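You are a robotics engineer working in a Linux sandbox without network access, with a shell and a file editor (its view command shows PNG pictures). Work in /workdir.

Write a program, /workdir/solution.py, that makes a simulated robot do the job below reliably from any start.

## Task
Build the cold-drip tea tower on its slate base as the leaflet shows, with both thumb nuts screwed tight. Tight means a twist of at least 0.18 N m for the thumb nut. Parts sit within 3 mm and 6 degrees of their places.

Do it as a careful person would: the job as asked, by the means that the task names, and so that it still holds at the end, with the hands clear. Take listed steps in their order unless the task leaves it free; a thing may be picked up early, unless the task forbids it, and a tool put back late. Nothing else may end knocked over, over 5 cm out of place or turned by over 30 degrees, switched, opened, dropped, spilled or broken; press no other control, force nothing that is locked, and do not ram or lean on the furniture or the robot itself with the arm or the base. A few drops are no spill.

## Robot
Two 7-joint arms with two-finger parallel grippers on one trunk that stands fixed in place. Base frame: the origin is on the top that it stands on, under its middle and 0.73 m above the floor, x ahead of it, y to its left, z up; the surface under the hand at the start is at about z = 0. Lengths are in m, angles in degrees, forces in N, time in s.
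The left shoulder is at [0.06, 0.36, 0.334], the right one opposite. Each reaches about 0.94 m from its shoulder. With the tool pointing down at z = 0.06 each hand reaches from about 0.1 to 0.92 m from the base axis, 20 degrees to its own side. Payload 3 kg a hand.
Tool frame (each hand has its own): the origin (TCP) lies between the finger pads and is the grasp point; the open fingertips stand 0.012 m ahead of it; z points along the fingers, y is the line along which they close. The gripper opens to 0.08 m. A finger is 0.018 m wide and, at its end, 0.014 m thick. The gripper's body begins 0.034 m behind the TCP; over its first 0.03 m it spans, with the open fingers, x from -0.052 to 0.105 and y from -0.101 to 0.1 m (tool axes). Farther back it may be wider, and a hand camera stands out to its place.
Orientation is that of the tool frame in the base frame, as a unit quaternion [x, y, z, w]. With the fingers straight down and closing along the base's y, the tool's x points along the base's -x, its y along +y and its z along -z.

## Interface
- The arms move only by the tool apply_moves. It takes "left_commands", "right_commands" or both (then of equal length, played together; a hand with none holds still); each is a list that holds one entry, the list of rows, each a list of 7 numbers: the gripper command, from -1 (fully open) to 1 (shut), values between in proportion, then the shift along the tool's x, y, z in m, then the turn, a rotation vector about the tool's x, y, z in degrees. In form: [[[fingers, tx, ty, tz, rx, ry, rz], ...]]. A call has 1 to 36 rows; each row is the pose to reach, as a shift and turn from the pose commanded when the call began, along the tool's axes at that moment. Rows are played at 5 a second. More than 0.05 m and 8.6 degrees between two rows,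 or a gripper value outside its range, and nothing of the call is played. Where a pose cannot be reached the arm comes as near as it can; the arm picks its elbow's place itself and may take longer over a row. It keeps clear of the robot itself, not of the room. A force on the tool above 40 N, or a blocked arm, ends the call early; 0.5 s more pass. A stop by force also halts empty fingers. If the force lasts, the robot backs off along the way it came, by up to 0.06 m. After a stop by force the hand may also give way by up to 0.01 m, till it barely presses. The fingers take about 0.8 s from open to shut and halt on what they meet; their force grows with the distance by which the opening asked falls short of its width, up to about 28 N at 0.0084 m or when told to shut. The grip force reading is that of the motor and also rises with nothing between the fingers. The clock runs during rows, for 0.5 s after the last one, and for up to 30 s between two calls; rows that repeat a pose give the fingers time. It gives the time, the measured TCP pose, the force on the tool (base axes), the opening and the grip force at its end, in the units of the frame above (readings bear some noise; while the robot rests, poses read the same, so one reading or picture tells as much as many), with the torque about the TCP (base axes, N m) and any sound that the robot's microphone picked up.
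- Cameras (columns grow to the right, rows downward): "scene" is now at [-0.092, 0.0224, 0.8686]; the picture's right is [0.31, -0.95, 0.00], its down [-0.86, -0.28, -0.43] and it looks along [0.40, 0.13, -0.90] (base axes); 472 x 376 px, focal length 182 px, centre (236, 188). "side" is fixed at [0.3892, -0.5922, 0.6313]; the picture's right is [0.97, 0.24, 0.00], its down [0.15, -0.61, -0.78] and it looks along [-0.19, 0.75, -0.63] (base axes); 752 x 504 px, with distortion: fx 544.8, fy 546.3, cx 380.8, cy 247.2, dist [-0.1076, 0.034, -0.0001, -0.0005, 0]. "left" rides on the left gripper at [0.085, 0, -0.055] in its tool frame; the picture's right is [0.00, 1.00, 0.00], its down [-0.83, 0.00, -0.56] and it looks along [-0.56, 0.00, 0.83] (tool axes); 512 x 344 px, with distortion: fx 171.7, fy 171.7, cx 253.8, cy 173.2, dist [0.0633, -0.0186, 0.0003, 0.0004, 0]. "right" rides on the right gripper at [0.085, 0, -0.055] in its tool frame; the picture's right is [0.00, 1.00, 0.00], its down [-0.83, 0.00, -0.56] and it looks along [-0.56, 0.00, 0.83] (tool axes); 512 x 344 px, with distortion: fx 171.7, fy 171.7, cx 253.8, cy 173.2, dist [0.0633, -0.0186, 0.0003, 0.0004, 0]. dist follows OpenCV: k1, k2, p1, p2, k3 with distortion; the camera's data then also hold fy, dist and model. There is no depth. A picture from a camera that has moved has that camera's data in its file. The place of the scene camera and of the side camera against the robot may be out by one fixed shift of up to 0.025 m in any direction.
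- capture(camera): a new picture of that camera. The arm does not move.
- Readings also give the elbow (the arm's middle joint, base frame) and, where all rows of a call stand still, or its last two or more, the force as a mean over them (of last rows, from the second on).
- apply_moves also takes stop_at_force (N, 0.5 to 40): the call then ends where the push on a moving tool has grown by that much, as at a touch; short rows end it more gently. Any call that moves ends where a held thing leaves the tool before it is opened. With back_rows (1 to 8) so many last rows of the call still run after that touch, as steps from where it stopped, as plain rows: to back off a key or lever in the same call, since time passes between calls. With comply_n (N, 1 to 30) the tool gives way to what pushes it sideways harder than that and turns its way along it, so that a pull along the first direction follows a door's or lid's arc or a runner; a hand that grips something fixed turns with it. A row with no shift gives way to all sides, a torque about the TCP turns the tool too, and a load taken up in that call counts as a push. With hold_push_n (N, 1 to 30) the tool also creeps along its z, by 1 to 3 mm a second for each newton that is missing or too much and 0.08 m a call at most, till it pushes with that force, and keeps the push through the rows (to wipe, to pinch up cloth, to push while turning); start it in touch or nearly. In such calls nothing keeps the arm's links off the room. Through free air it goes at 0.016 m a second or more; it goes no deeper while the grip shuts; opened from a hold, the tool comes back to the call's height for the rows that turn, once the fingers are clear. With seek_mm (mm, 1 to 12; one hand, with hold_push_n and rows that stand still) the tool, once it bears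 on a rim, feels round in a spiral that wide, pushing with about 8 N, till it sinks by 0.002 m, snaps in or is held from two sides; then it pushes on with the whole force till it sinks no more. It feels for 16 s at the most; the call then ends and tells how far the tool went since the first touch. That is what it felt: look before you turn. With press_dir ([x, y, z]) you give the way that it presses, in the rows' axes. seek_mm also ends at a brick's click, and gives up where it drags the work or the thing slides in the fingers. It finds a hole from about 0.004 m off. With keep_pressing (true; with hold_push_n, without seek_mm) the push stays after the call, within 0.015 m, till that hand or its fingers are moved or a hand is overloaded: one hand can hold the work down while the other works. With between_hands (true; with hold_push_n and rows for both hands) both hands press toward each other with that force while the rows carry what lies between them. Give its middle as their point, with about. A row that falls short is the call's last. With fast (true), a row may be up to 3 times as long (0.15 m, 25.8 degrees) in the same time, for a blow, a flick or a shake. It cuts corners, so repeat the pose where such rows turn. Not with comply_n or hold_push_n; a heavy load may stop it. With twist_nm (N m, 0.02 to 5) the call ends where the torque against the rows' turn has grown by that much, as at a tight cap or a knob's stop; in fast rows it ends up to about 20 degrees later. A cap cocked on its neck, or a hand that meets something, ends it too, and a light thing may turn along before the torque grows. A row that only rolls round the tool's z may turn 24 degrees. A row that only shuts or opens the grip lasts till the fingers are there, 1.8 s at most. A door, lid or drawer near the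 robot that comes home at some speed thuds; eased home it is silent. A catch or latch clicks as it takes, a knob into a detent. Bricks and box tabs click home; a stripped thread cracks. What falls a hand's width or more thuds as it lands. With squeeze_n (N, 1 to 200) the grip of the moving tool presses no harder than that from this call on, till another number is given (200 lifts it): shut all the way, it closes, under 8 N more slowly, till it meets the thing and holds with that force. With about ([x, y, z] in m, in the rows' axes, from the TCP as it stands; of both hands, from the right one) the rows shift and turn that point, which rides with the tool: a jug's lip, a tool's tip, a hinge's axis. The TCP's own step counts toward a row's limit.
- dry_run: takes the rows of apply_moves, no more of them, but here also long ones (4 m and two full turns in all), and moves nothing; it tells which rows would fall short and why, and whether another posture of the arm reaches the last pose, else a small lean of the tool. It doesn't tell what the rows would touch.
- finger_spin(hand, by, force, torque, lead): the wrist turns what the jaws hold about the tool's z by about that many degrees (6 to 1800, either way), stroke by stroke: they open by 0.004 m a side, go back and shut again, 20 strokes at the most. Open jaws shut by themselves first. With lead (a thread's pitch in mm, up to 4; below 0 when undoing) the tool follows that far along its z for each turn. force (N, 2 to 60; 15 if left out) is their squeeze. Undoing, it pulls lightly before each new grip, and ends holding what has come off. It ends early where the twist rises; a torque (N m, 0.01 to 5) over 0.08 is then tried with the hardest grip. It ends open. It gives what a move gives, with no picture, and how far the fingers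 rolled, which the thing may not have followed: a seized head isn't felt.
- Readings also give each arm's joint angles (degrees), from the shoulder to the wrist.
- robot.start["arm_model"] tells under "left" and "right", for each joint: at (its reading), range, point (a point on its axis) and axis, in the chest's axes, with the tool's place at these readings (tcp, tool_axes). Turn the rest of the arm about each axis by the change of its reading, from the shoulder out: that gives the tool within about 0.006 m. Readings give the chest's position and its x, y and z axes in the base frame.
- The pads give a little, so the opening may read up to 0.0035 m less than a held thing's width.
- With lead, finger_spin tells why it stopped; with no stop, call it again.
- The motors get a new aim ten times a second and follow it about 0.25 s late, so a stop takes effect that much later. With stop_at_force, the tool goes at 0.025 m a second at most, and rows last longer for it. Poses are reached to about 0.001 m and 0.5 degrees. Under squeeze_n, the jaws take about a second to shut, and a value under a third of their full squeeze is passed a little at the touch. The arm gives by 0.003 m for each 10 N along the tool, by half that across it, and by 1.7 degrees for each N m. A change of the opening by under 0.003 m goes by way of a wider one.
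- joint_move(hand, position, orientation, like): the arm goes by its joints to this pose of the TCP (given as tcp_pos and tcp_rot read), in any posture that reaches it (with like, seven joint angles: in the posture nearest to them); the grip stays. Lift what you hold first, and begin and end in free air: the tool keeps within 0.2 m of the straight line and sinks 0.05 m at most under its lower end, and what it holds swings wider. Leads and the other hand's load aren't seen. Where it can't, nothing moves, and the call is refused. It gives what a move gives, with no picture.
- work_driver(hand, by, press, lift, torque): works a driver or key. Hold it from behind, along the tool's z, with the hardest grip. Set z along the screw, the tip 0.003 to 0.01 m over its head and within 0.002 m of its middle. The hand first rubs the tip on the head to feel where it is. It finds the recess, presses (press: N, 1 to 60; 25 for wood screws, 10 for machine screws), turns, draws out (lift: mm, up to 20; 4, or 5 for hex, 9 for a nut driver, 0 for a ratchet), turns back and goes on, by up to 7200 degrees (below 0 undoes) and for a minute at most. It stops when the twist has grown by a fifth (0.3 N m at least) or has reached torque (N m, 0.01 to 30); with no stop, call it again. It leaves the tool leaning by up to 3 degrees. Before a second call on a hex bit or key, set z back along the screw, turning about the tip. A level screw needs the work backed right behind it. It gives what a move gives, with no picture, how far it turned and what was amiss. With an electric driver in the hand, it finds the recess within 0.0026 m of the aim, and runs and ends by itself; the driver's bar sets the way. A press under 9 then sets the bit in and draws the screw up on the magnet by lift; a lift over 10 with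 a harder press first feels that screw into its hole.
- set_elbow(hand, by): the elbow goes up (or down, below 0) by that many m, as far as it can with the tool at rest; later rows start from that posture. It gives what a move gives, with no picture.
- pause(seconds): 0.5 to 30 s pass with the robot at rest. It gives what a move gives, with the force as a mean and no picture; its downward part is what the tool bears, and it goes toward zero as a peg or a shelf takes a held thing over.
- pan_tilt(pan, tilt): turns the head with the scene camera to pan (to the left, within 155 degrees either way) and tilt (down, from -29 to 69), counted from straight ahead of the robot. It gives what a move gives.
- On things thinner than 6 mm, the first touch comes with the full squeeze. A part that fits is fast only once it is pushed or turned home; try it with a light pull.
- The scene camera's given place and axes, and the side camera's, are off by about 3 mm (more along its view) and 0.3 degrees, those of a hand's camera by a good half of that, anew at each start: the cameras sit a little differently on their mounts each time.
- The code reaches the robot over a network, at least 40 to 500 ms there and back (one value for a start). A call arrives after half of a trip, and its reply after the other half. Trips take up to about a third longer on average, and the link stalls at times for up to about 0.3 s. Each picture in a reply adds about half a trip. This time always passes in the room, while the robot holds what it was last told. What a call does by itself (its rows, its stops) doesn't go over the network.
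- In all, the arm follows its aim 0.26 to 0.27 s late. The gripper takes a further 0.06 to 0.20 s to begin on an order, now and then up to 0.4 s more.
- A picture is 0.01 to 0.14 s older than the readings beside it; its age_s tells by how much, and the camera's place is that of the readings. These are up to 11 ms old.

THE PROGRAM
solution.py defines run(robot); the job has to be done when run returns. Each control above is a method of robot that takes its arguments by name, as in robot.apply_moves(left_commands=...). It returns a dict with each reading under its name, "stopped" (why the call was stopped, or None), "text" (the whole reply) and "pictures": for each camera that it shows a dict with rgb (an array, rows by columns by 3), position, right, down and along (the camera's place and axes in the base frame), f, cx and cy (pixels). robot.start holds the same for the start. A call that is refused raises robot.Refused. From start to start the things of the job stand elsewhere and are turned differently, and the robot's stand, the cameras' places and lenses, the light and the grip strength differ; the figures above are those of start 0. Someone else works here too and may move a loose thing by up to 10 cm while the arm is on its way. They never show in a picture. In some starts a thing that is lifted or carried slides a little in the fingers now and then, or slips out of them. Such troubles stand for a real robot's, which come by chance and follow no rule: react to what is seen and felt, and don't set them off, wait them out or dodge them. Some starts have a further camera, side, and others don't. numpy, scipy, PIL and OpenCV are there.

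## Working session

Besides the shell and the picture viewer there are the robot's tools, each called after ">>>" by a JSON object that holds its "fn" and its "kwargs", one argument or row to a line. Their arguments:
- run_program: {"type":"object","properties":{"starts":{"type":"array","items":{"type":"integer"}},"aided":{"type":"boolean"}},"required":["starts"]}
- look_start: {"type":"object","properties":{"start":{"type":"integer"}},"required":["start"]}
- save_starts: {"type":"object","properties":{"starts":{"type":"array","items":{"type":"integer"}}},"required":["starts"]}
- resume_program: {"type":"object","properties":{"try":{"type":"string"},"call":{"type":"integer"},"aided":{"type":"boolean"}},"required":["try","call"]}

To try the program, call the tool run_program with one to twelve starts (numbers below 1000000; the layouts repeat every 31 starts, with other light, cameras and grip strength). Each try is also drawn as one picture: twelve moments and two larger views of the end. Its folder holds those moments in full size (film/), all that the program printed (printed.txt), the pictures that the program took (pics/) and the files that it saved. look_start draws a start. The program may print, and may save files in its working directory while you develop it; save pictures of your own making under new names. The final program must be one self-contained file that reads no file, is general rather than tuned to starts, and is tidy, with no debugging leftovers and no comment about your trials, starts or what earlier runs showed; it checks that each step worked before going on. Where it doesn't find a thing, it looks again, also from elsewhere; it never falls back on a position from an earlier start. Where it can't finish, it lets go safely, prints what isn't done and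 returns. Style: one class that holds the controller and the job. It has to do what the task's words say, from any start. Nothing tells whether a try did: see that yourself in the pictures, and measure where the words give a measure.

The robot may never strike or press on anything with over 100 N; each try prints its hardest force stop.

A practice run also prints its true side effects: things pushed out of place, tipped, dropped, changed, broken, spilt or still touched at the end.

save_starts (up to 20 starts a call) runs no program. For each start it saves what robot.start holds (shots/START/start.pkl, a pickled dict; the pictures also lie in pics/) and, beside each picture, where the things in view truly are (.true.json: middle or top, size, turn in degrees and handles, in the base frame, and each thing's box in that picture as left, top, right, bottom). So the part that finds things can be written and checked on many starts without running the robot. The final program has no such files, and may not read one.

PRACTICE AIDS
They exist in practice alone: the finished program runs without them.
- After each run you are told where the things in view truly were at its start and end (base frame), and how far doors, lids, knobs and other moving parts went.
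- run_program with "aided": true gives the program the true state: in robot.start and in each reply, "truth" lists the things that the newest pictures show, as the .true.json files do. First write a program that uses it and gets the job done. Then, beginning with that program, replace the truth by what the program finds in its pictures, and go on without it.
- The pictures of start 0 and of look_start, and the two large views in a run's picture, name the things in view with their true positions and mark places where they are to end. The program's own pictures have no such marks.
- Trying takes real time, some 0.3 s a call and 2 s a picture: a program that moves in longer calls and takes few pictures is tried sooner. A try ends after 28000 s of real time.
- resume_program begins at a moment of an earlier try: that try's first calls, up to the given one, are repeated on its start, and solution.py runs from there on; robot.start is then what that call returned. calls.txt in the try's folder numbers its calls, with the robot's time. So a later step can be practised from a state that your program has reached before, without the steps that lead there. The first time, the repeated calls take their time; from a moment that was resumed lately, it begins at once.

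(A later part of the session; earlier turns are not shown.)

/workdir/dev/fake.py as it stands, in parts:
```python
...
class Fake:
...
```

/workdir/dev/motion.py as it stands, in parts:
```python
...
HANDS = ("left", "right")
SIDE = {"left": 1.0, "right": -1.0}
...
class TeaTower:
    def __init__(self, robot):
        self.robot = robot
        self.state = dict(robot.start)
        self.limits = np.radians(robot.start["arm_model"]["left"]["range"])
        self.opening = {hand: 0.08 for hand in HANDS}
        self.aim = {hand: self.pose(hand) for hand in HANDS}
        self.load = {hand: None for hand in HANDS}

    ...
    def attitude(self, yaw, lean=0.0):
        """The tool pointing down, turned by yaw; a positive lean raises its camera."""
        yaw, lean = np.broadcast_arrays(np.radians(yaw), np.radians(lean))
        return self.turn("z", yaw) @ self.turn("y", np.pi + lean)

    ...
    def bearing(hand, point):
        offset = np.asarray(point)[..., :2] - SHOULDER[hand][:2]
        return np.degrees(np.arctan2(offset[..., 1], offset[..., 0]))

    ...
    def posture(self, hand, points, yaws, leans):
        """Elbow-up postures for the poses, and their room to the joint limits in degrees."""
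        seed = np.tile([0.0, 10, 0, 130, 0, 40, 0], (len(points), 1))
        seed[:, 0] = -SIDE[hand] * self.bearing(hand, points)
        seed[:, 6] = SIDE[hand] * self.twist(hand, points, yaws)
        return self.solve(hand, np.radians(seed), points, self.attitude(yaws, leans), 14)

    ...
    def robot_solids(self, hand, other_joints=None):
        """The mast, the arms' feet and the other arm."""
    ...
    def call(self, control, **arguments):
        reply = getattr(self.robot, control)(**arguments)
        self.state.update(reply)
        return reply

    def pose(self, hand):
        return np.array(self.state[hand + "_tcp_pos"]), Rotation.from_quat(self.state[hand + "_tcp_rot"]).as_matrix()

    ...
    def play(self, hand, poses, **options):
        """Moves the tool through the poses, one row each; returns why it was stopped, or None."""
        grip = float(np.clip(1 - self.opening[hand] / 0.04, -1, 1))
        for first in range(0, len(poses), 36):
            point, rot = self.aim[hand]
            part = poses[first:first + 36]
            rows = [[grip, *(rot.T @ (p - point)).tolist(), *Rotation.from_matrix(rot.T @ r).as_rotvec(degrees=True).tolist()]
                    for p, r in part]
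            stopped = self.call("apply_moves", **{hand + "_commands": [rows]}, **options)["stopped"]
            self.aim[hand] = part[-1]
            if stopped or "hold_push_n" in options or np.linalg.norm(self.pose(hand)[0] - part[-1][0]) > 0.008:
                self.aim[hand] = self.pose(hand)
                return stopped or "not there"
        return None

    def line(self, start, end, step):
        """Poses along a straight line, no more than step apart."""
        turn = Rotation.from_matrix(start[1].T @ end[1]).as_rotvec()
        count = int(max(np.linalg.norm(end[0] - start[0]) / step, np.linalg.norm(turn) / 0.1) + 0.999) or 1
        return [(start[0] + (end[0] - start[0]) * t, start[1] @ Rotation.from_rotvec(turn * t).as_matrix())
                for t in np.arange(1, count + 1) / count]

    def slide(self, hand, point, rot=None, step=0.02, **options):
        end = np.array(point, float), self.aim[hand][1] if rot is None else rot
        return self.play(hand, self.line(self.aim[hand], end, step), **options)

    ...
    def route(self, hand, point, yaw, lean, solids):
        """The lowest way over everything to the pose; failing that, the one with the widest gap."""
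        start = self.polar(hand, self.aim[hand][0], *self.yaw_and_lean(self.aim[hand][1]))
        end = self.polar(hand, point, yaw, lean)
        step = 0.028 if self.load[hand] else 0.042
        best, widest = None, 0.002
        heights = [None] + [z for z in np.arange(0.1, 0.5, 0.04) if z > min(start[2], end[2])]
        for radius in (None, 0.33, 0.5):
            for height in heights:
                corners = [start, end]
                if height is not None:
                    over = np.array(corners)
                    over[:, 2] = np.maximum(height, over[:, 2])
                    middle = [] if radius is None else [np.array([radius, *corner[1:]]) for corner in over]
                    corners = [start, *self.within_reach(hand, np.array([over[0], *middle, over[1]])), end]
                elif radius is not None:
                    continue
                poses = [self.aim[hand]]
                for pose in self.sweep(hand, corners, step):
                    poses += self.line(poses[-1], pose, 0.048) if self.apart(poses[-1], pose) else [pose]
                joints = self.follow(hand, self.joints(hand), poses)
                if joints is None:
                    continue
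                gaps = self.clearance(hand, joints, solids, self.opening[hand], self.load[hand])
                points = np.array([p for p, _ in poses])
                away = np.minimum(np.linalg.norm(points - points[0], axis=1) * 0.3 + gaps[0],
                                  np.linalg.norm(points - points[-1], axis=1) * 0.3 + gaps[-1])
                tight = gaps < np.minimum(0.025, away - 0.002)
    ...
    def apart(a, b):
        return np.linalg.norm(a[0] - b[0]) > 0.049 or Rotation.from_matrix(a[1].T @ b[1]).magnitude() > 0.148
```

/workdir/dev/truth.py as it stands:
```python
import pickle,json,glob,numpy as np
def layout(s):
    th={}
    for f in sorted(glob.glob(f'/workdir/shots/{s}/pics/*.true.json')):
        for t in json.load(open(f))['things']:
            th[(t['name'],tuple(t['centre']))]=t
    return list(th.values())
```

View /workdir/tmp/a.png

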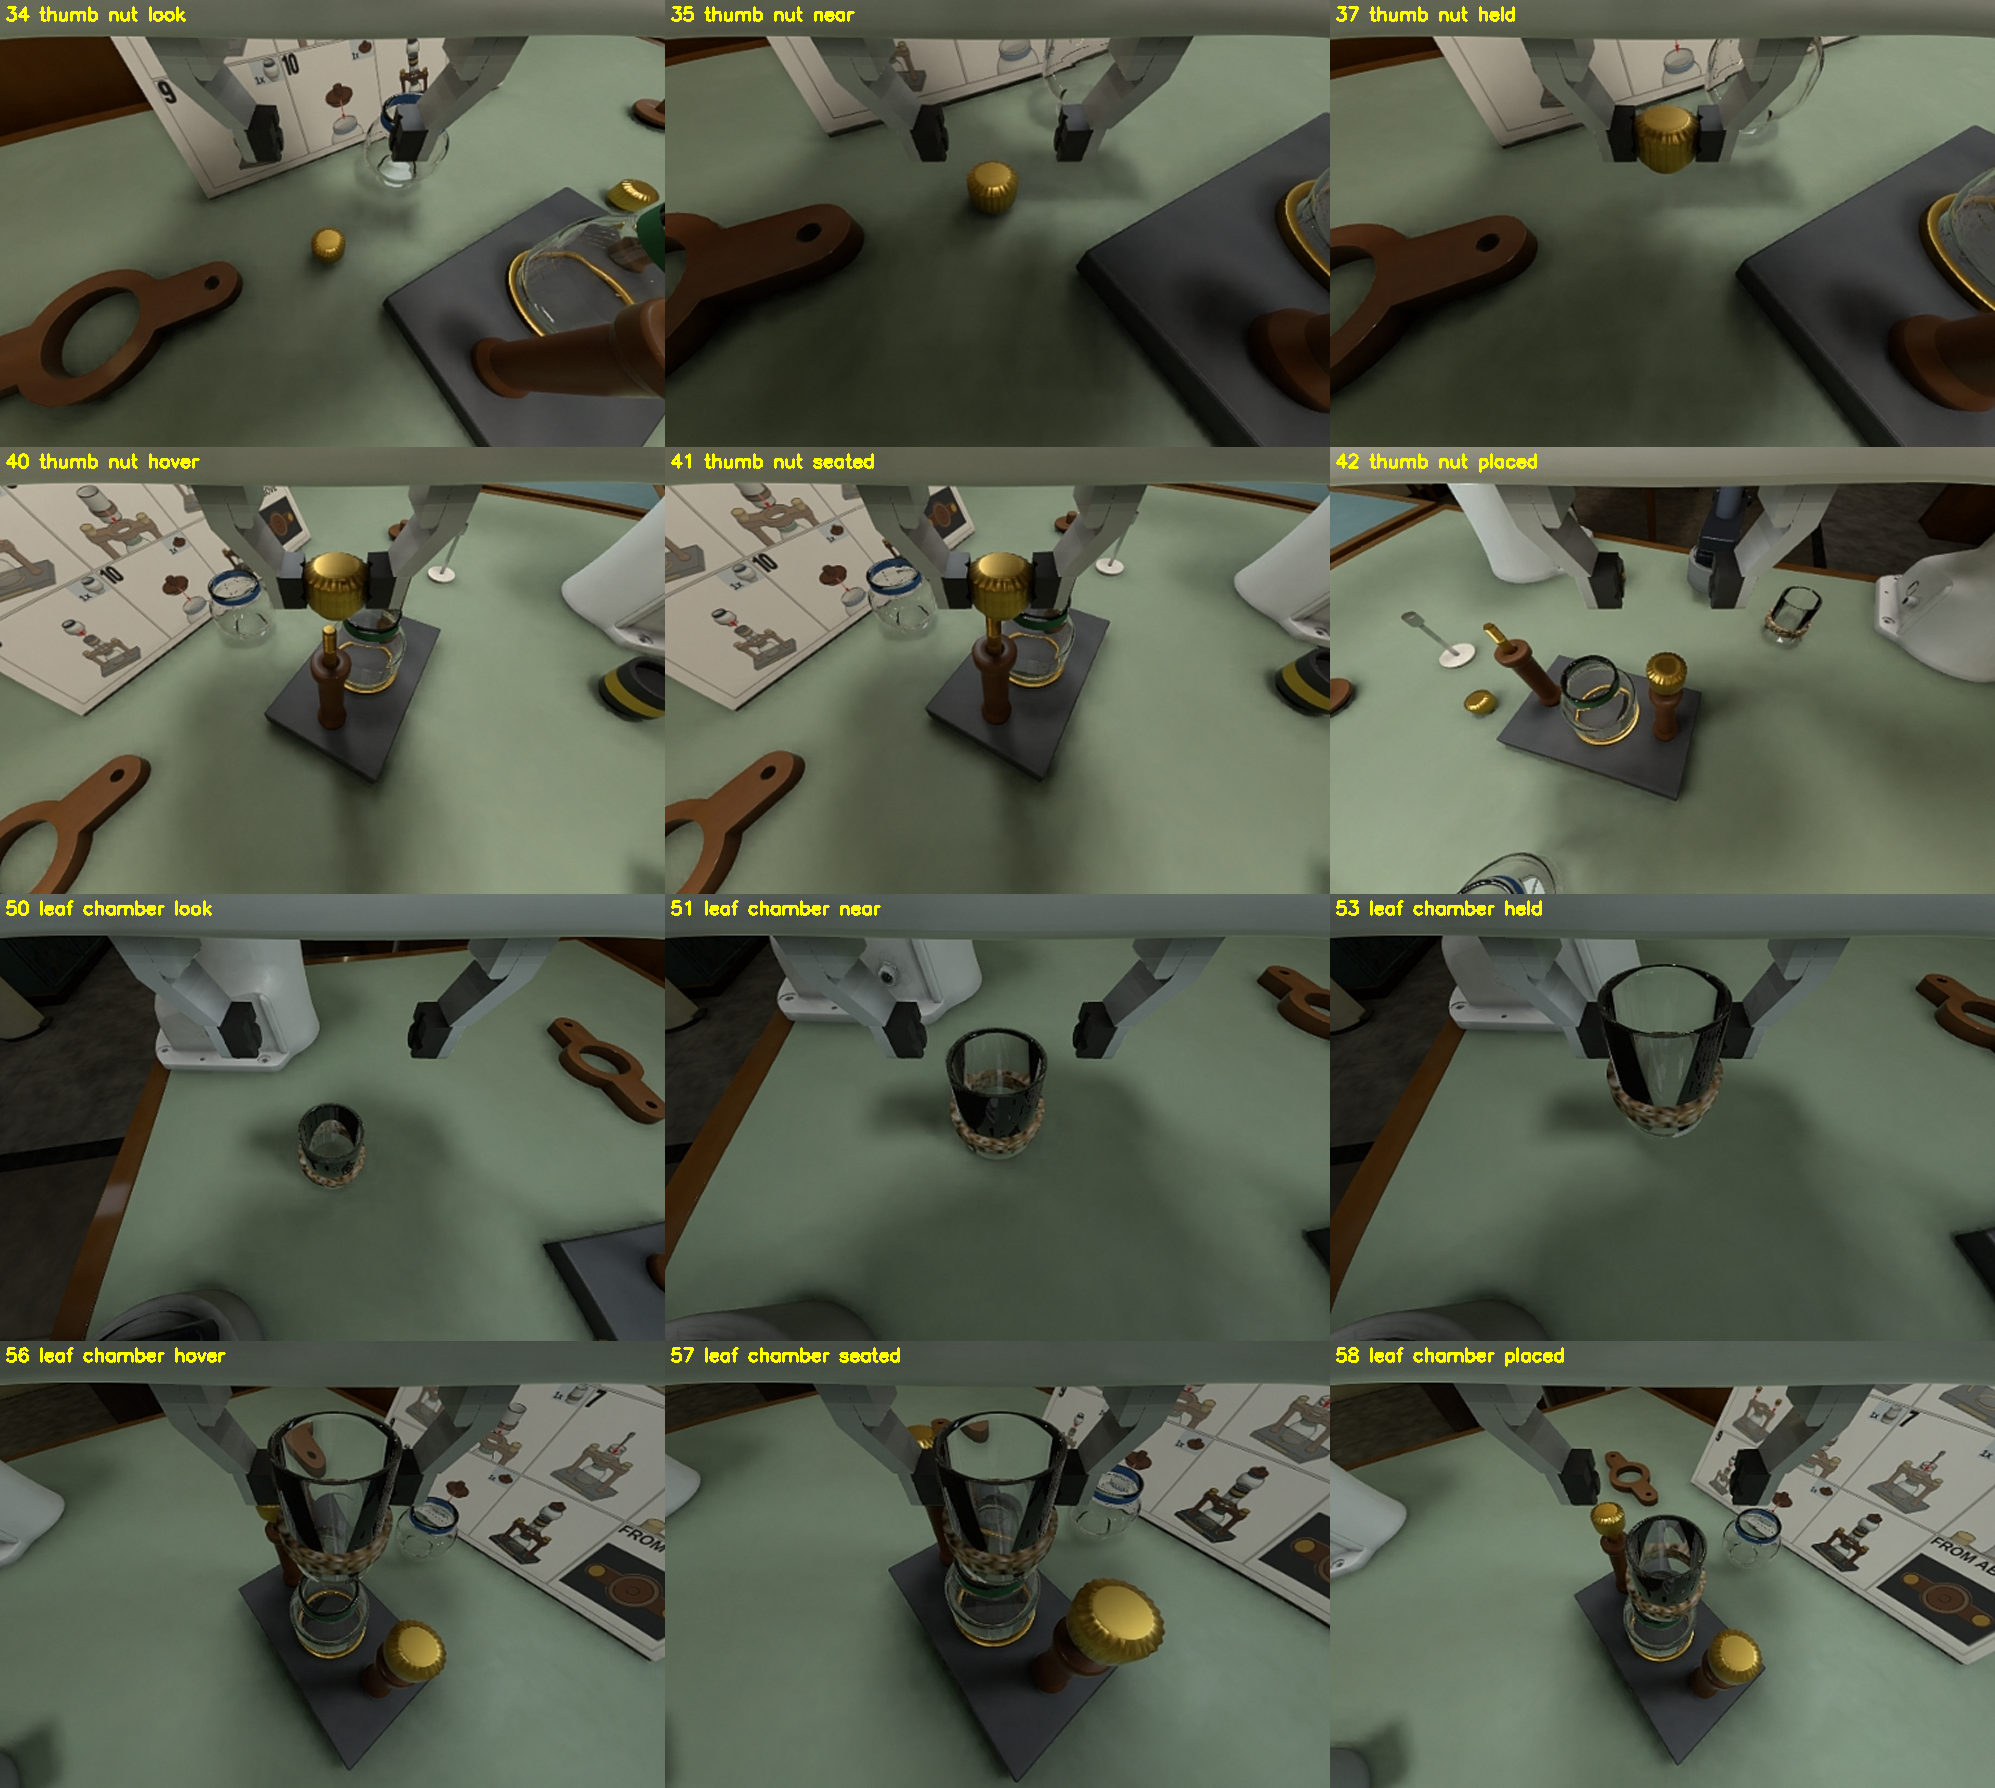

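View /workdir/tmp/b.png

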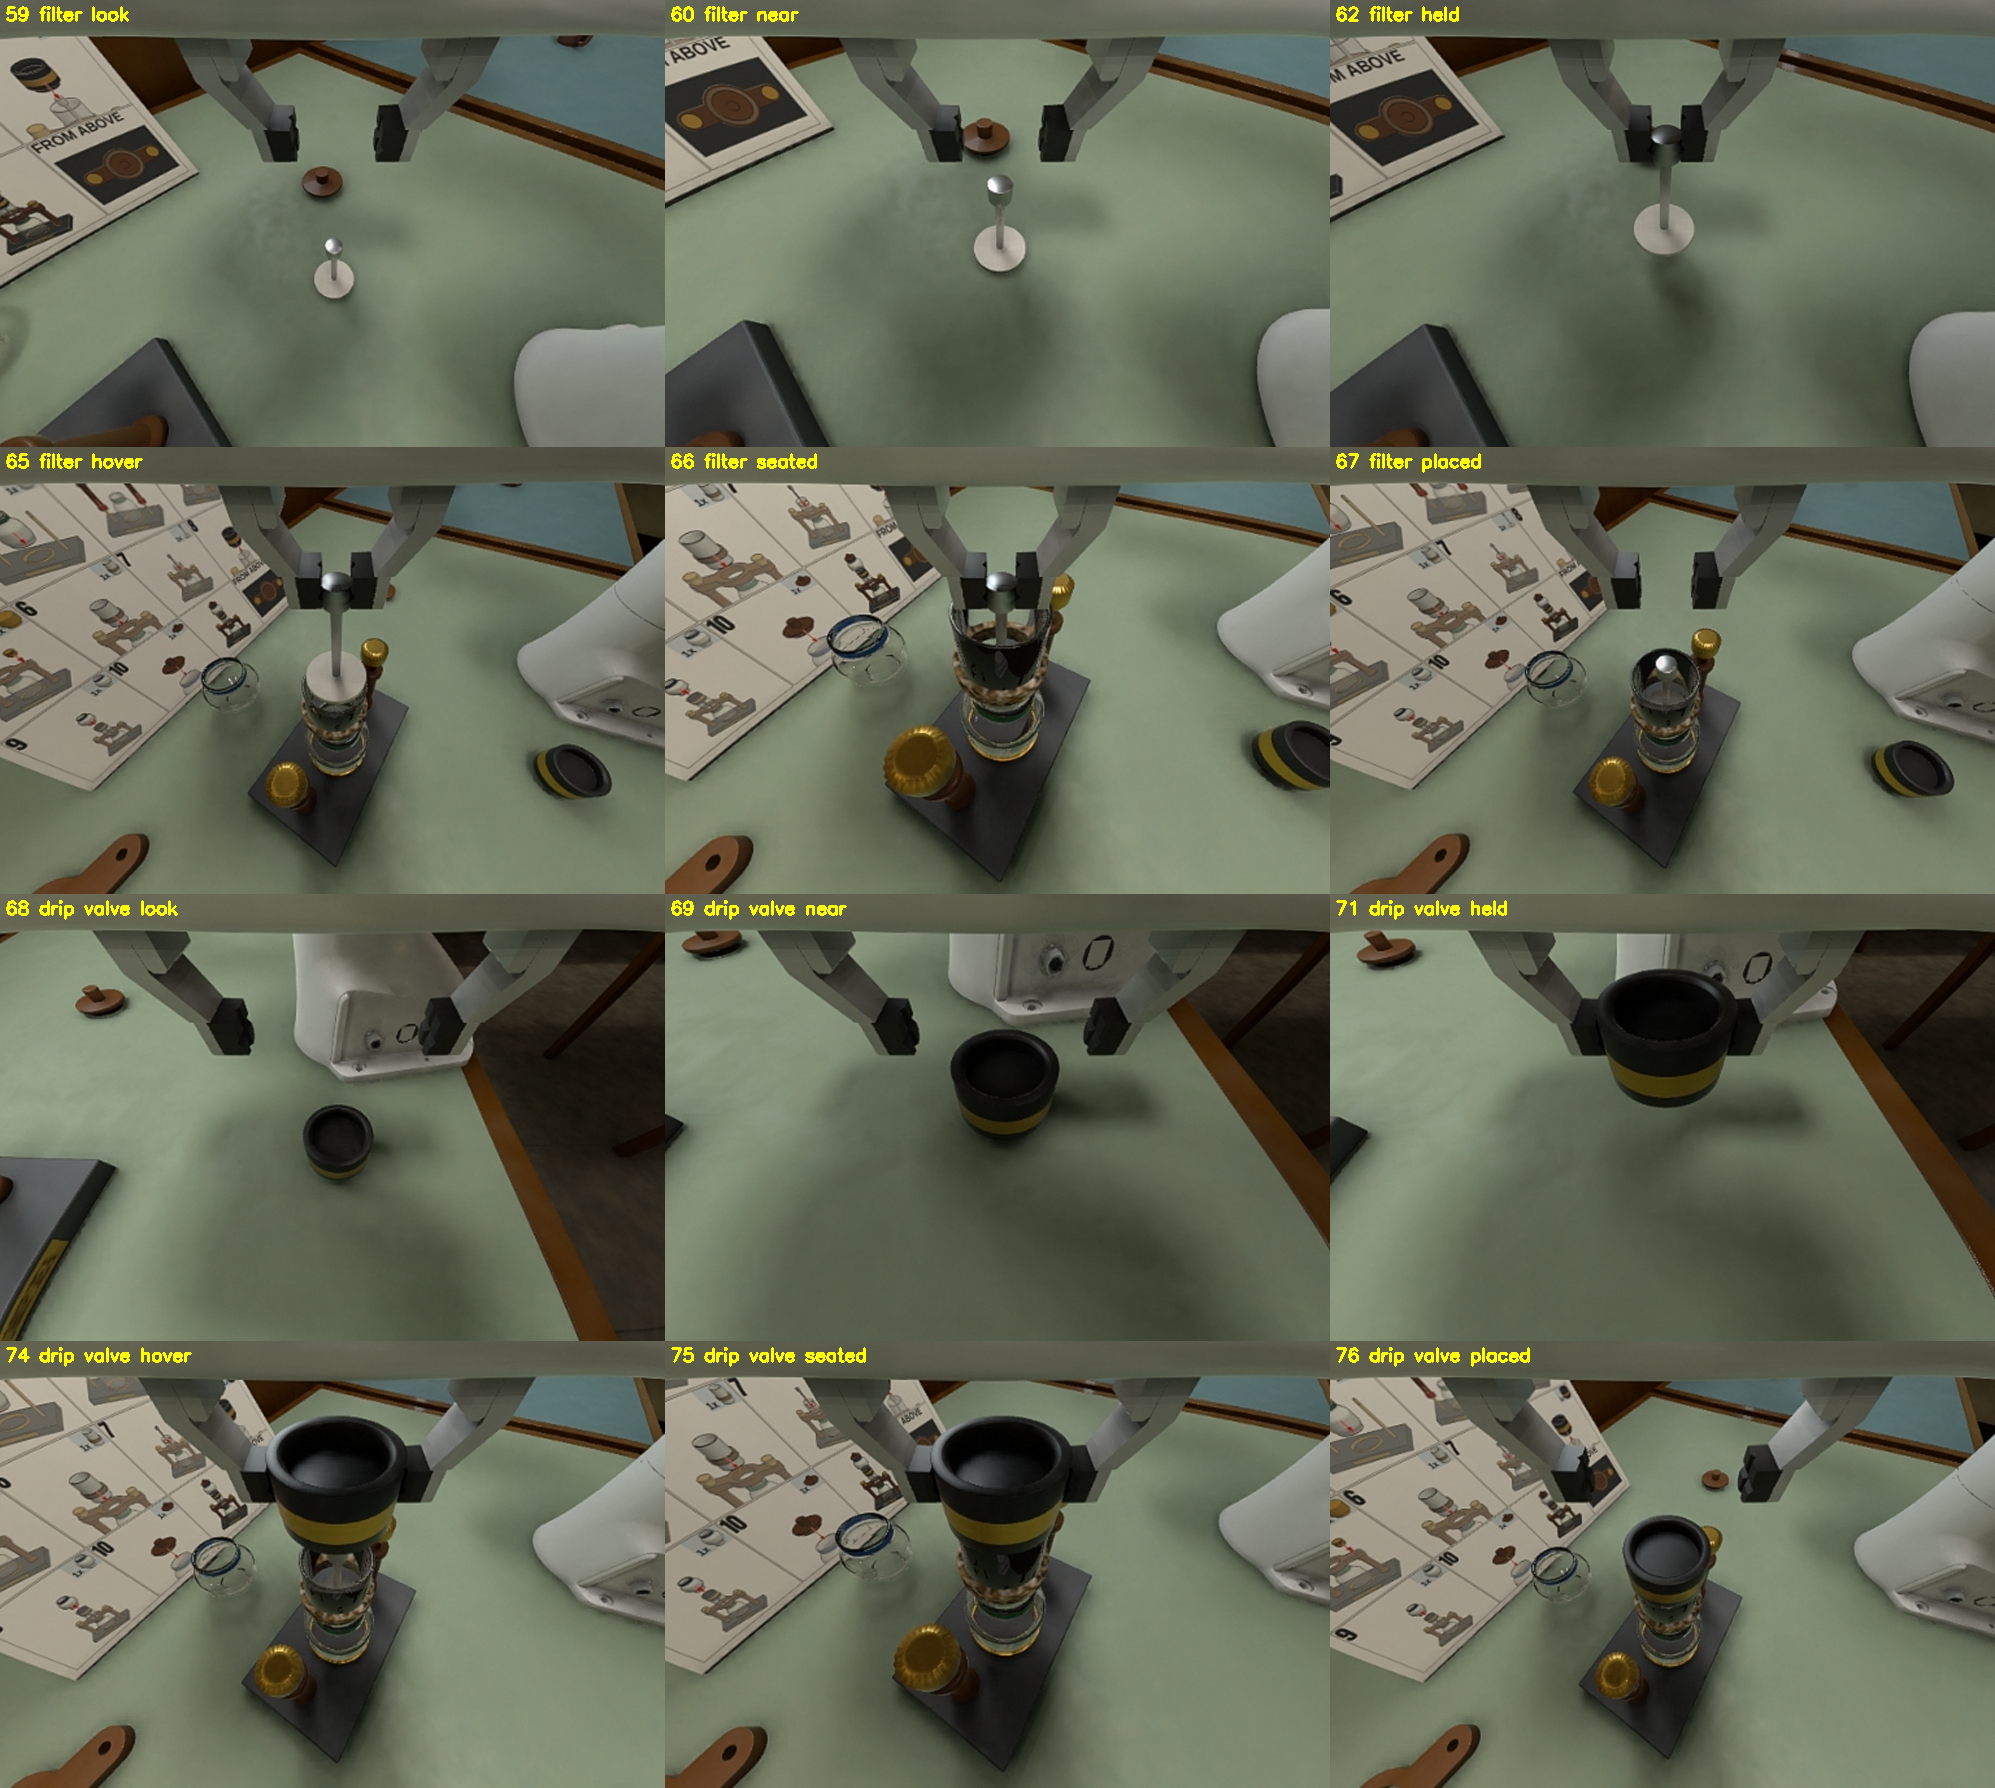

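View /workdir/tmp/c.png

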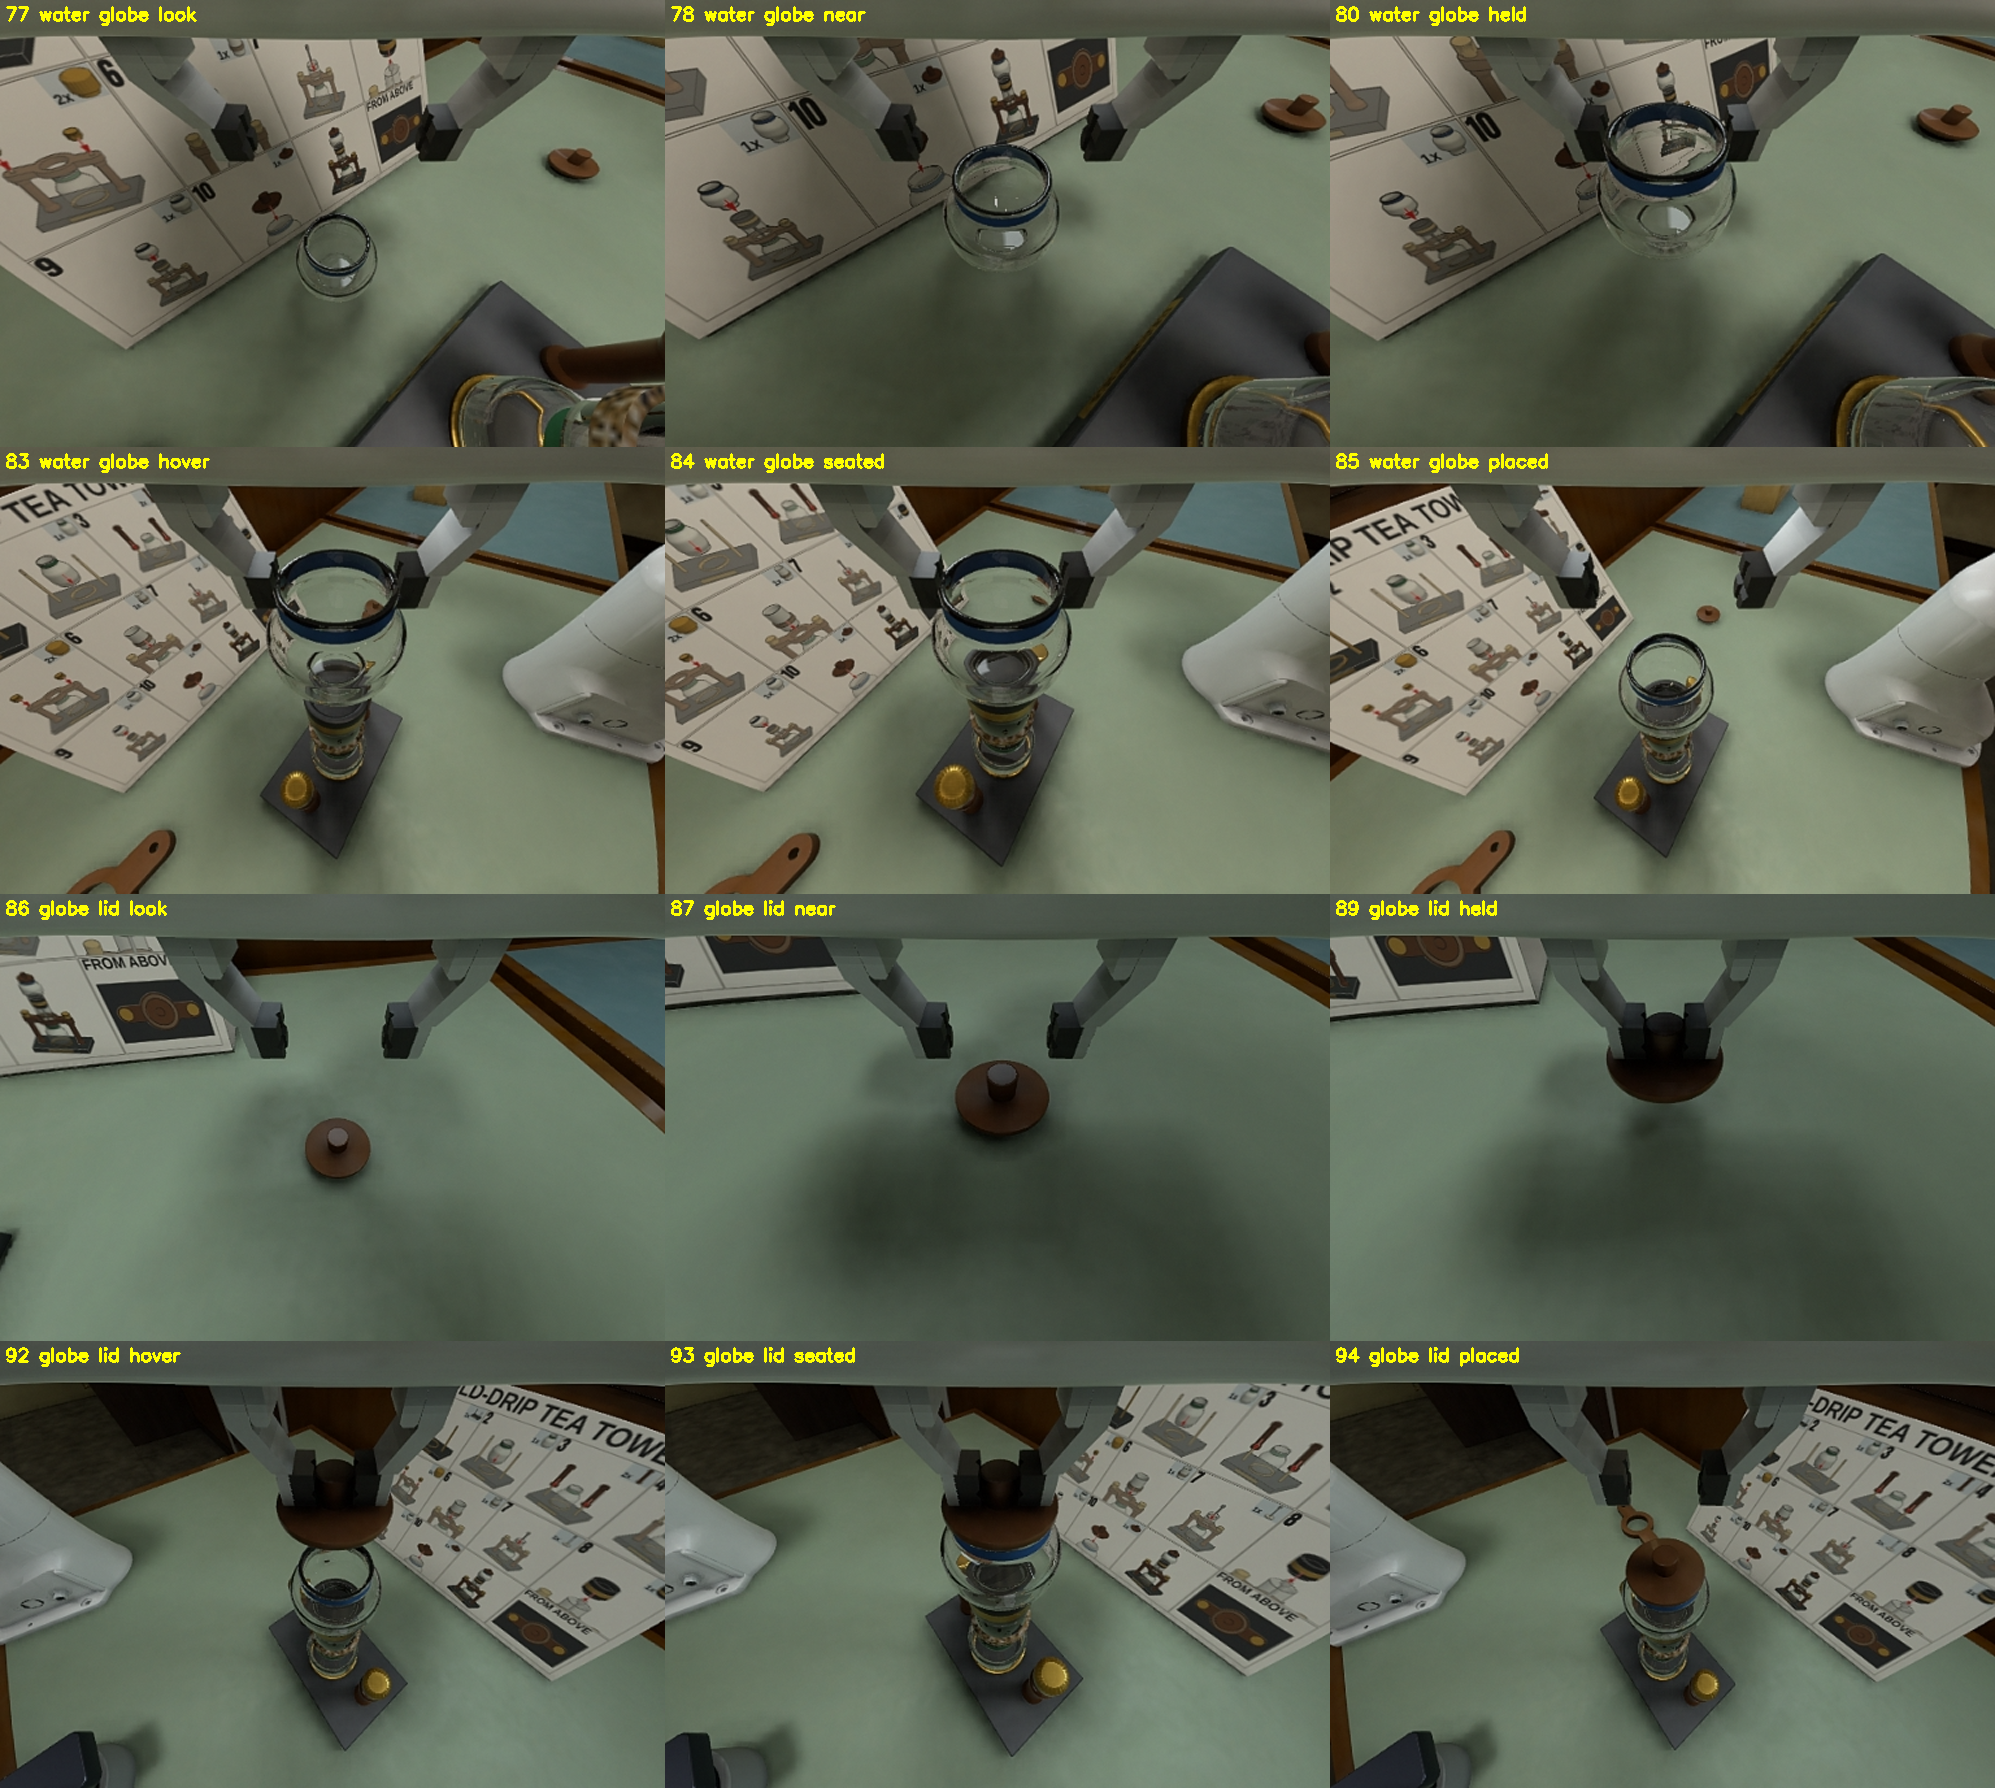

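```bash
cd /workdir; python3 - <<'E'
import pickle,numpy as np,sys
sys.path.insert(0,'dev')
from truth import layout
for s in range(31):
    d=pickle.load(open(f'shots/{s}/start.pkl','rb'))
    L=layout(s); b=[t for t in L if t['name']=='slate base'][0]; lf=[t for t in L if t['name']=='leaflet'][0]
    print(s,np.round(d['left_tcp_pos'],2),np.round(d['left_tcp_rot'],2),np.round(d['right_tcp_pos'],2),np.round(d['right_tcp_rot'],2),list(d['pictures']),b['centre'][:2],b['yaw'],lf['centre'][:2],lf['yaw'],len(L))
E
```

```text
0 [0.57 0.35 0.25] [0. 1. 0. 0.] [ 0.53 -0.14  0.34] [0. 1. 0. 0.] ['scene', 'right', 'left', 'side'] [0.312, 0.151] 3.0 [0.645, 0.164] -92.0 13
1 [0.58 0.22 0.26] [0. 1. 0. 0.] [ 0.61 -0.31  0.26] [0. 1. 0. 0.] ['scene', 'right', 'left', 'side'] [0.296, 0.108] 90.0 [0.587, 0.11] -91.0 13
2 [0.66 0.16 0.31] [0. 1. 0. 0.] [ 0.53 -0.27  0.35] [0. 1. 0. 0.] ['scene', 'right', 'left', 'side'] [0.415, 0.029] -95.0 [0.627, 0.123] -90.0 13
3 [0.48 0.3  0.35] [0. 1. 0. 0.] [ 0.62 -0.16  0.25] [0. 1. 0. 0.] ['scene', 'right', 'left', 'side'] [0.227, 0.101] 93.0 [0.607, 0.062] -89.0 13
4 [ 0.56 -0.05  0.34] [0. 1. 0. 0.] [ 0.43 -0.42  0.31] [0. 1. 0. 0.] ['scene', 'right', 'left', 'side'] [0.235, -0.042] -162.0 [0.639, -0.02] -90.0 13
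5 [0.53 0.29 0.33] [0. 1. 0. 0.] [ 0.62 -0.19  0.28] [0. 1. 0. 0.] ['scene', 'right', 'left', 'side'] [0.325, 0.18] -90.0 [0.641, 0.144] -90.0 13
6 [ 0.63 -0.01  0.33] [0. 1. 0. 0.] [ 0.43 -0.44  0.25] [0. 1. 0. 0.] ['scene', 'right', 'left', 'side'] [0.344, -0.033] -84.0 [0.64, -0.01] -87.0 13
7 [ 0.48 -0.03  0.32] [0. 1. 0. 0.] [ 0.69 -0.36  0.24] [0. 1. 0. 0.] ['scene', 'right', 'left', 'side'] [0.325, -0.02] -90.0 [0.631, -0.064] -87.0 13
8 [0.59 0.2  0.29] [0. 1. 0. 0.] [ 0.5  -0.19  0.3 ] [0. 1. 0. 0.] ['scene', 'right', 'left', 'side'] [0.293, 0.034] -178.0 [0.645, 0.081] -89.0 13
9 [0.54 0.01 0.32] [0. 1. 0. 0.] [ 0.35 -0.44  0.31] [0. 1. 0. 0.] ['scene', 'right', 'left', 'side'] [0.254, 0.014] -110.0 [0.636, -0.022] -92.0 13
10 [ 0.6  -0.    0.33] [0. 1. 0. 0.] [ 0.39 -0.42  0.27] [0. 1. 0. 0.] ['scene', 'right', 'left', 'side'] [0.215, 0.076] 108.0 [0.594, -0.062] -88.0 13
11 [ 0.48 -0.07  0.25] [0. 1. 0. 0.] [ 0.44 -0.48  0.35] [0. 1. 0. 0.] ['scene', 'right', 'left', 'side'] [0.325, -0.07] -90.0 [0.643, -0.094] -90.0 13
12 [ 0.48 -0.02  0.33] [0. 1. 0. 0.] [ 0.43 -0.5   0.3 ] [0. 1. 0. 0.] ['scene', 'right', 'left', 'side'] [0.383, -0.011] -178.0 [0.651, 0.015] -90.0 13
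13 [0.47 0.48 0.3 ] [0. 1. 0. 0.] [0.49 0.01 0.32] [0. 1. 0. 0.] ['scene', 'right', 'left', 'side'] [0.29, 0.198] -84.0 [0.644, 0.187] -91.0 13
14 [0.65 0.18 0.33] [0. 1. 0. 0.] [ 0.51 -0.33  0.34] [0. 1. 0. 0.] ['scene', 'right', 'left', 'side'] [0.25, 0.099] 160.0 [0.643, 0.107] -91.0 13
15 [0.53 0.34 0.29] [0. 1. 0. 0.] [ 0.54 -0.2   0.35] [0. 1. 0. 0.] ['scene', 'right', 'left', 'side'] [0.323, 0.154] 93.0 [0.608, 0.268] -85.0 13
16 [0.6  0.17 0.35] [0. 1. 0. 0.] [ 0.47 -0.27  0.3 ] [0. 1. 0. 0.] ['scene', 'right', 'left', 'side'] [0.355, 0.117] -89.0 [0.64, 0.055] -92.0 13
17 [0.58 0.32 0.3 ] [0. 1. 0. 0.] [ 0.6  -0.19  0.27] [0. 1. 0. 0.] ['scene', 'right', 'left', 'side'] [0.237, 0.088] 20.0 [0.643, 0.082] -91.0 13
18 [0.56 0.24 0.29] [0. 1. 0. 0.] [ 0.6  -0.18  0.32] [0. 1. 0. 0.] ['scene', 'right', 'left', 'side'] [0.408, 0.146] -170.0 [0.649, 0.173] -91.0 13
19 [0.54 0.15 0.35] [0. 1. 0. 0.] [ 0.42 -0.3   0.34] [0. 1. 0. 0.] ['scene', 'right', 'left', 'side'] [0.325, 0.073] -177.0 [0.597, 0.055] -89.0 13
20 [0.59 0.35 0.34] [0. 1. 0. 0.] [ 0.52 -0.07  0.25] [0. 1. 0. 0.] ['scene', 'right', 'left', 'side'] [0.325, 0.18] -90.0 [0.626, 0.218] -86.0 13
21 [0.59 0.03 0.32] [0. 1. 0. 0.] [ 0.4  -0.48  0.32] [0. 1. 0. 0.] ['scene', 'right', 'left', 'side'] [0.237, -0.038] -4.0 [0.633, 0.0] -89.0 13
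22 [0.62 0.02 0.34] [0. 1. 0. 0.] [ 0.47 -0.32  0.28] [0. 1. 0. 0.] ['scene', 'right', 'left', 'side'] [0.215, 0.12] -139.0 [0.616, 0.148] -89.0 13
23 [ 0.53 -0.08  0.34] [0. 1. 0. 0.] [ 0.69 -0.36  0.24] [0. 1. 0. 0.] ['scene', 'right', 'left', 'side'] [0.281, -0.098] 125.0 [0.633, -0.029] -90.0 13
24 [0.53 0.38 0.32] [0. 1. 0. 0.] [ 0.52 -0.09  0.31] [0. 1. 0. 0.] ['scene', 'right', 'left', 'side'] [0.258, 0.078] -9.0 [0.649, 0.063] -89.0 13
25 [0.54 0.22 0.32] [0. 1. 0. 0.] [ 0.62 -0.27  0.26] [0. 1. 0. 0.] ['scene', 'right', 'left', 'side'] [0.238, 0.017] -85.0 [0.642, 0.08] -89.0 13
26 [0.52 0.25 0.27] [0. 1. 0. 0.] [ 0.56 -0.19  0.29] [0. 1. 0. 0.] ['scene', 'right', 'left', 'side'] [0.304, 0.088] -94.0 [0.652, 0.084] -90.0 13
27 [0.51 0.45 0.27] [0. 1. 0. 0.] [ 0.56 -0.03  0.26] [0. 1. 0. 0.] ['scene', 'right', 'left', 'side'] [0.264, 0.238] 172.0 [0.64, 0.19] -93.0 13
28 [0.43 0.52 0.35] [0. 1. 0. 0.] [0.56 0.06 0.29] [0. 1. 0. 0.] ['scene', 'right', 'left', 'side'] [0.322, 0.175] -89.0 [0.645, 0.165] -89.0 12
29 [0.52 0.21 0.27] [0. 1. 0. 0.] [ 0.48 -0.24  0.31] [0. 1. 0. 0.] ['scene', 'right', 'left', 'side'] [0.304, 0.074] -91.0 [0.647, 0.085] -90.0 13
30 [0.59 0.26 0.27] [0. 1. 0. 0.] [ 0.55 -0.14  0.34] [0. 1. 0. 0.] ['scene', 'right', 'left', 'side'] [0.242, 0.077] 6.0 [0.632, 0.11] -90.0 13
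```

```bash
cd /workdir; python3 - <<'E'
import re
s=open('dev/motion.py').read()
s=s.replace('''        self.aim = {hand: self.pose(hand) for hand in HANDS}
''','')
s=s.replace('''            point, rot = self.aim[hand]
            part''','''            point, rot = self.pose(hand)
            part''')
s=s.replace('''            self.aim[hand] = part[-1]
            if stopped or "hold_push_n" in options or np.linalg.norm(self.pose(hand)[0] - part[-1][0]) > 0.008:
                self.aim[hand] = self.pose(hand)
''','''            if stopped or np.linalg.norm(self.pose(hand)[0] - part[-1][0]) > 0.008:
''')
s=s.replace('self.aim[hand]','self.pose(hand)')
s=s.replace('self.line(poses[-1], pose, 0.048)','self.line(poses[-1], pose, 0.044)').replace('> 0.049 or','> 0.045 or').replace('> 0.148','> 0.14').replace('0.028 if self.load[hand] else 0.042','0.028 if self.load[hand] else 0.04')
open('dev/motion.py','w').write(s)
E
cat > dev/survey1.py <<'E'

import pickle, time
class Survey(TeaTower):
    def log(s,h,tag,want=None):
        p,R=s.pose(h); st=s.state
        print(f"{st['t']:6.1f} {h[0]} {tag:14s} p",np.round(p*1000,1),'e',None if want is None else np.round((p-want)*1000,1),'F',st[h+'_force'],'w',st[h+'_grip_width'],'q',np.round(st[h+'_joint angles']).astype(int))
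    def cap(s,c,tag=''):
        o=s.call('capture',camera=c); d=dict(o['pictures'][c]); d['tag']=tag; d['cam']=c; d['truth']=o.get('truth')
        for h in HANDS: d[h+'_pose']=s.pose(h); d[h+'_w']=s.state[h+'_grip_width']
        s.shots.append(d); return d
    def solids(s,h):
        return s.robot_solids(h)+[(.3,.1,0,.4,.6,0,0,.14)]+[(.49+.15+z*.28,.1,0,.15-z*.28,.45,0,0,z+.0265) for z in np.arange(.1,.26,.0265)]
    def go(s,h,p,yaw,lean=0):
        p=np.array(p,float)
        way=s.route(h,p,yaw,lean,s.solids(h))
        if way is None: print('NO ROUTE',h,p,yaw,lean); return False
        r=s.play(h,way); s.log(h,f'go{len(way)} {r}',p)
        if not r and abs(s.state[h+'_joint angles'][4])>25: s.call('set_elbow',hand=h,by=0.2); s.log(h,'elbow',p)
        return True
    def view(s,h,cam,yaw,lean,tag):
        R=s.attitude(yaw,lean); p=np.array(cam)-R@[.085,0,-.055]
        q,room=s.posture(h,p[None],np.array([yaw]),np.array([lean]))
        if room[0]<2: print('NO POSTURE',h,cam,yaw,lean); return
        if s.go(h,p,yaw,lean): s.cap(h,tag)
    def park(s,h):
        p=np.array([0.3,0.64*SIDE[h],0.36]); s.go(h,p,s.bearing(h,p))
    def run(s):
        s.shots=[]
        b=[t for t in s.robot.start['truth'] if t['name']=='slate base'][0]; c=np.array(b['centre'][:2])
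        try:
            for h in HANDS: s.slide(h,[*s.pose(h)[0][:2],0.36],step=0.04)
            s.park('right')
            for h,spots in (('left',[(.47,.42,0),(.25,.45,0),(.2,.1,-45),(.45,.12,-20)]),('right',[(.45,-.2,0),(.2,-.15,45)])):
                for x,y,yaw in spots: s.view(h,(x,y,.42),yaw,34,'survey')
                yb=s.bearing(h,c)
                for dy,z,lean in((-90,.3,10),(90,.3,10),(0,.24,0)):
                    yaw=yb+dy; u=np.array([np.cos(np.radians(yaw)),np.sin(np.radians(yaw))])
                    s.view(h,(*(c-u*0.04),z),yaw,lean,'base')
                if h=='left': s.park(h)
        finally:
            pickle.dump(s.shots,open('shots.pkl','wb'))
def run(robot):
    np.set_printoptions(suppress=True,linewidth=200)
    Survey(robot).run()
E
cat dev/motion.py dev/survey1.py > solution.py
cat > tmp/t.py <<'E'
import sys; sys.path[:0]=['/workdir','/workdir/dev']
import solution,fake,os
fake.Fake.capture=lambda s,camera: dict(s.st)
os.chdir('/workdir/tmp')
for n in map(int,sys.argv[1:]):
    print('=====',n); solution.run(fake.Fake(n,solution.TeaTower))
E
python3 tmp/t.py 0; python3 tmp/t.py $(seq 1 30) | grep -E "NO|FAKE|====|Error" | tr '\n' ' ' | cut -c1-5000
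```

```text
===== 0
   7.6 r go22 None      p [ 300. -640.  360.] e [0. 0. 0.] F [-0.5, 0.5, 0.1] w 0.08 q [-19 -37 -26 146 -17  69  15]
   9.8 l go7 None       p [509.7 420.  326.9] e [0. 0. 0.] F [0.5, -0.3, 0.2] w 0.08 q [ -2   6  -4 110  -3  98  -6]
  12.4 l go9 None       p [289.7 450.  326.9] e [0. 0. 0.] F [0.5, -0.3, 0.2] w 0.08 q [ -7 -32  -7 149 -10  97 -10]
  16.4 l go16 None      p [228.1  71.9 326.9] e [-0. -0.  0.] F [0.5, -0.3, 0.2] w 0.08 q [ 26 -17  28 134  11  96   3]
  19.4 l go11 None      p [487.3 106.4 326.9] e [ 0. -0.  0.] F [0.5, -0.3, 0.2] w 0.08 q [ 13  14  17 100   2 100  11]
  24.0 l go19 None      p [290.2 124.7 231.1] e [-0. -0. -0.] F [0.5, -0.3, 0.2] w 0.08 q [ 35 -31  16 164  -2  47 -79]
  30.8 l go30 None      p [333.8 177.3 231.1] e [0. 0. 0.] F [0.5, -0.3, 0.2] w 0.08 q [  2 -33  29 163  32  54  57]
  30.8 l elbow          p [333.8 177.3 231.1] e [0. 0. 0.] F [0.5, -0.3, 0.2] w 0.08 q [ 30 -30  -1 164  13  48  71]
  34.8 l go16 None      p [346.6 122.3 185. ] e [0. 0. 0.] F [0.5, -0.3, 0.2] w 0.08 q [ 45 -15  -6 160  -3  35   2]
  39.6 l go20 None      p [300. 640. 360.] e [0. 0. 0.] F [0.5, -0.3, 0.2] w 0.08 q [-11 -40 -33 146 -22  71  19]
  44.2 r go19 None      p [ 489.7 -200.   326.9] e [0. 0. 0.] F [-0.5, 0.5, 0.1] w 0.08 q [ 17   6  -1 110   9  97  15]
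  47.2 r go11 None      p [ 228.1 -121.9  326.9] e [-0.  0.  0.] F [-0.5, 0.5, 0.1] w 0.08 q [ 36 -23  15 141   7  96   1]
  50.8 r go14 None      p [342.6 135.9 231.1] e [0. 0. 0.] F [-0.5, 0.5, 0.1] w 0.08 q [ 37  12  22 120   7  50  80]
  57.6 r go30 None      p [281.4 166.1 231.1] e [ 0. -0.  0.] F [-0.5, 0.5, 0.1] w 0.08 q [ 30  15  41 119 -25  54 -68]
  61.6 r go16 None      p [331.9 191.4 185. ] e [ 0.  0. -0.] F [-0.5, 0.5, 0.1] w 0.08 q [ 38  24  27 112 -14  47  10]
===== 1 ===== 2 ===== 3 ===== 4 ===== 5 ===== 6 ===== 7 ===== 8 ===== 9 ===== 10 ===== 11 ===== 12 ===== 13 ===== 14 ===== 15 ===== 16 ===== 17 ===== 18 ===== 19 ===== 20 ===== 21 ===== 22 ===== 23 ===== 24 ===== 25 ===== 26 ===== 27 NO POSTURE left (np.float64(0.28453031430128956), np.float64(0.27232937801199236), 0.3) -120.8810786969436 10 NO POSTURE left (np.float64(0.24346968569871044), np.float64(0.20367062198800762), 0.3) 59.11892130305639 10 NO POSTURE left (np.float64(0.22967062198800764), np.float64(0.25853031430128953), 0.24) -30.88107869694361 0 ===== 28 ===== 29 ===== 30 
```

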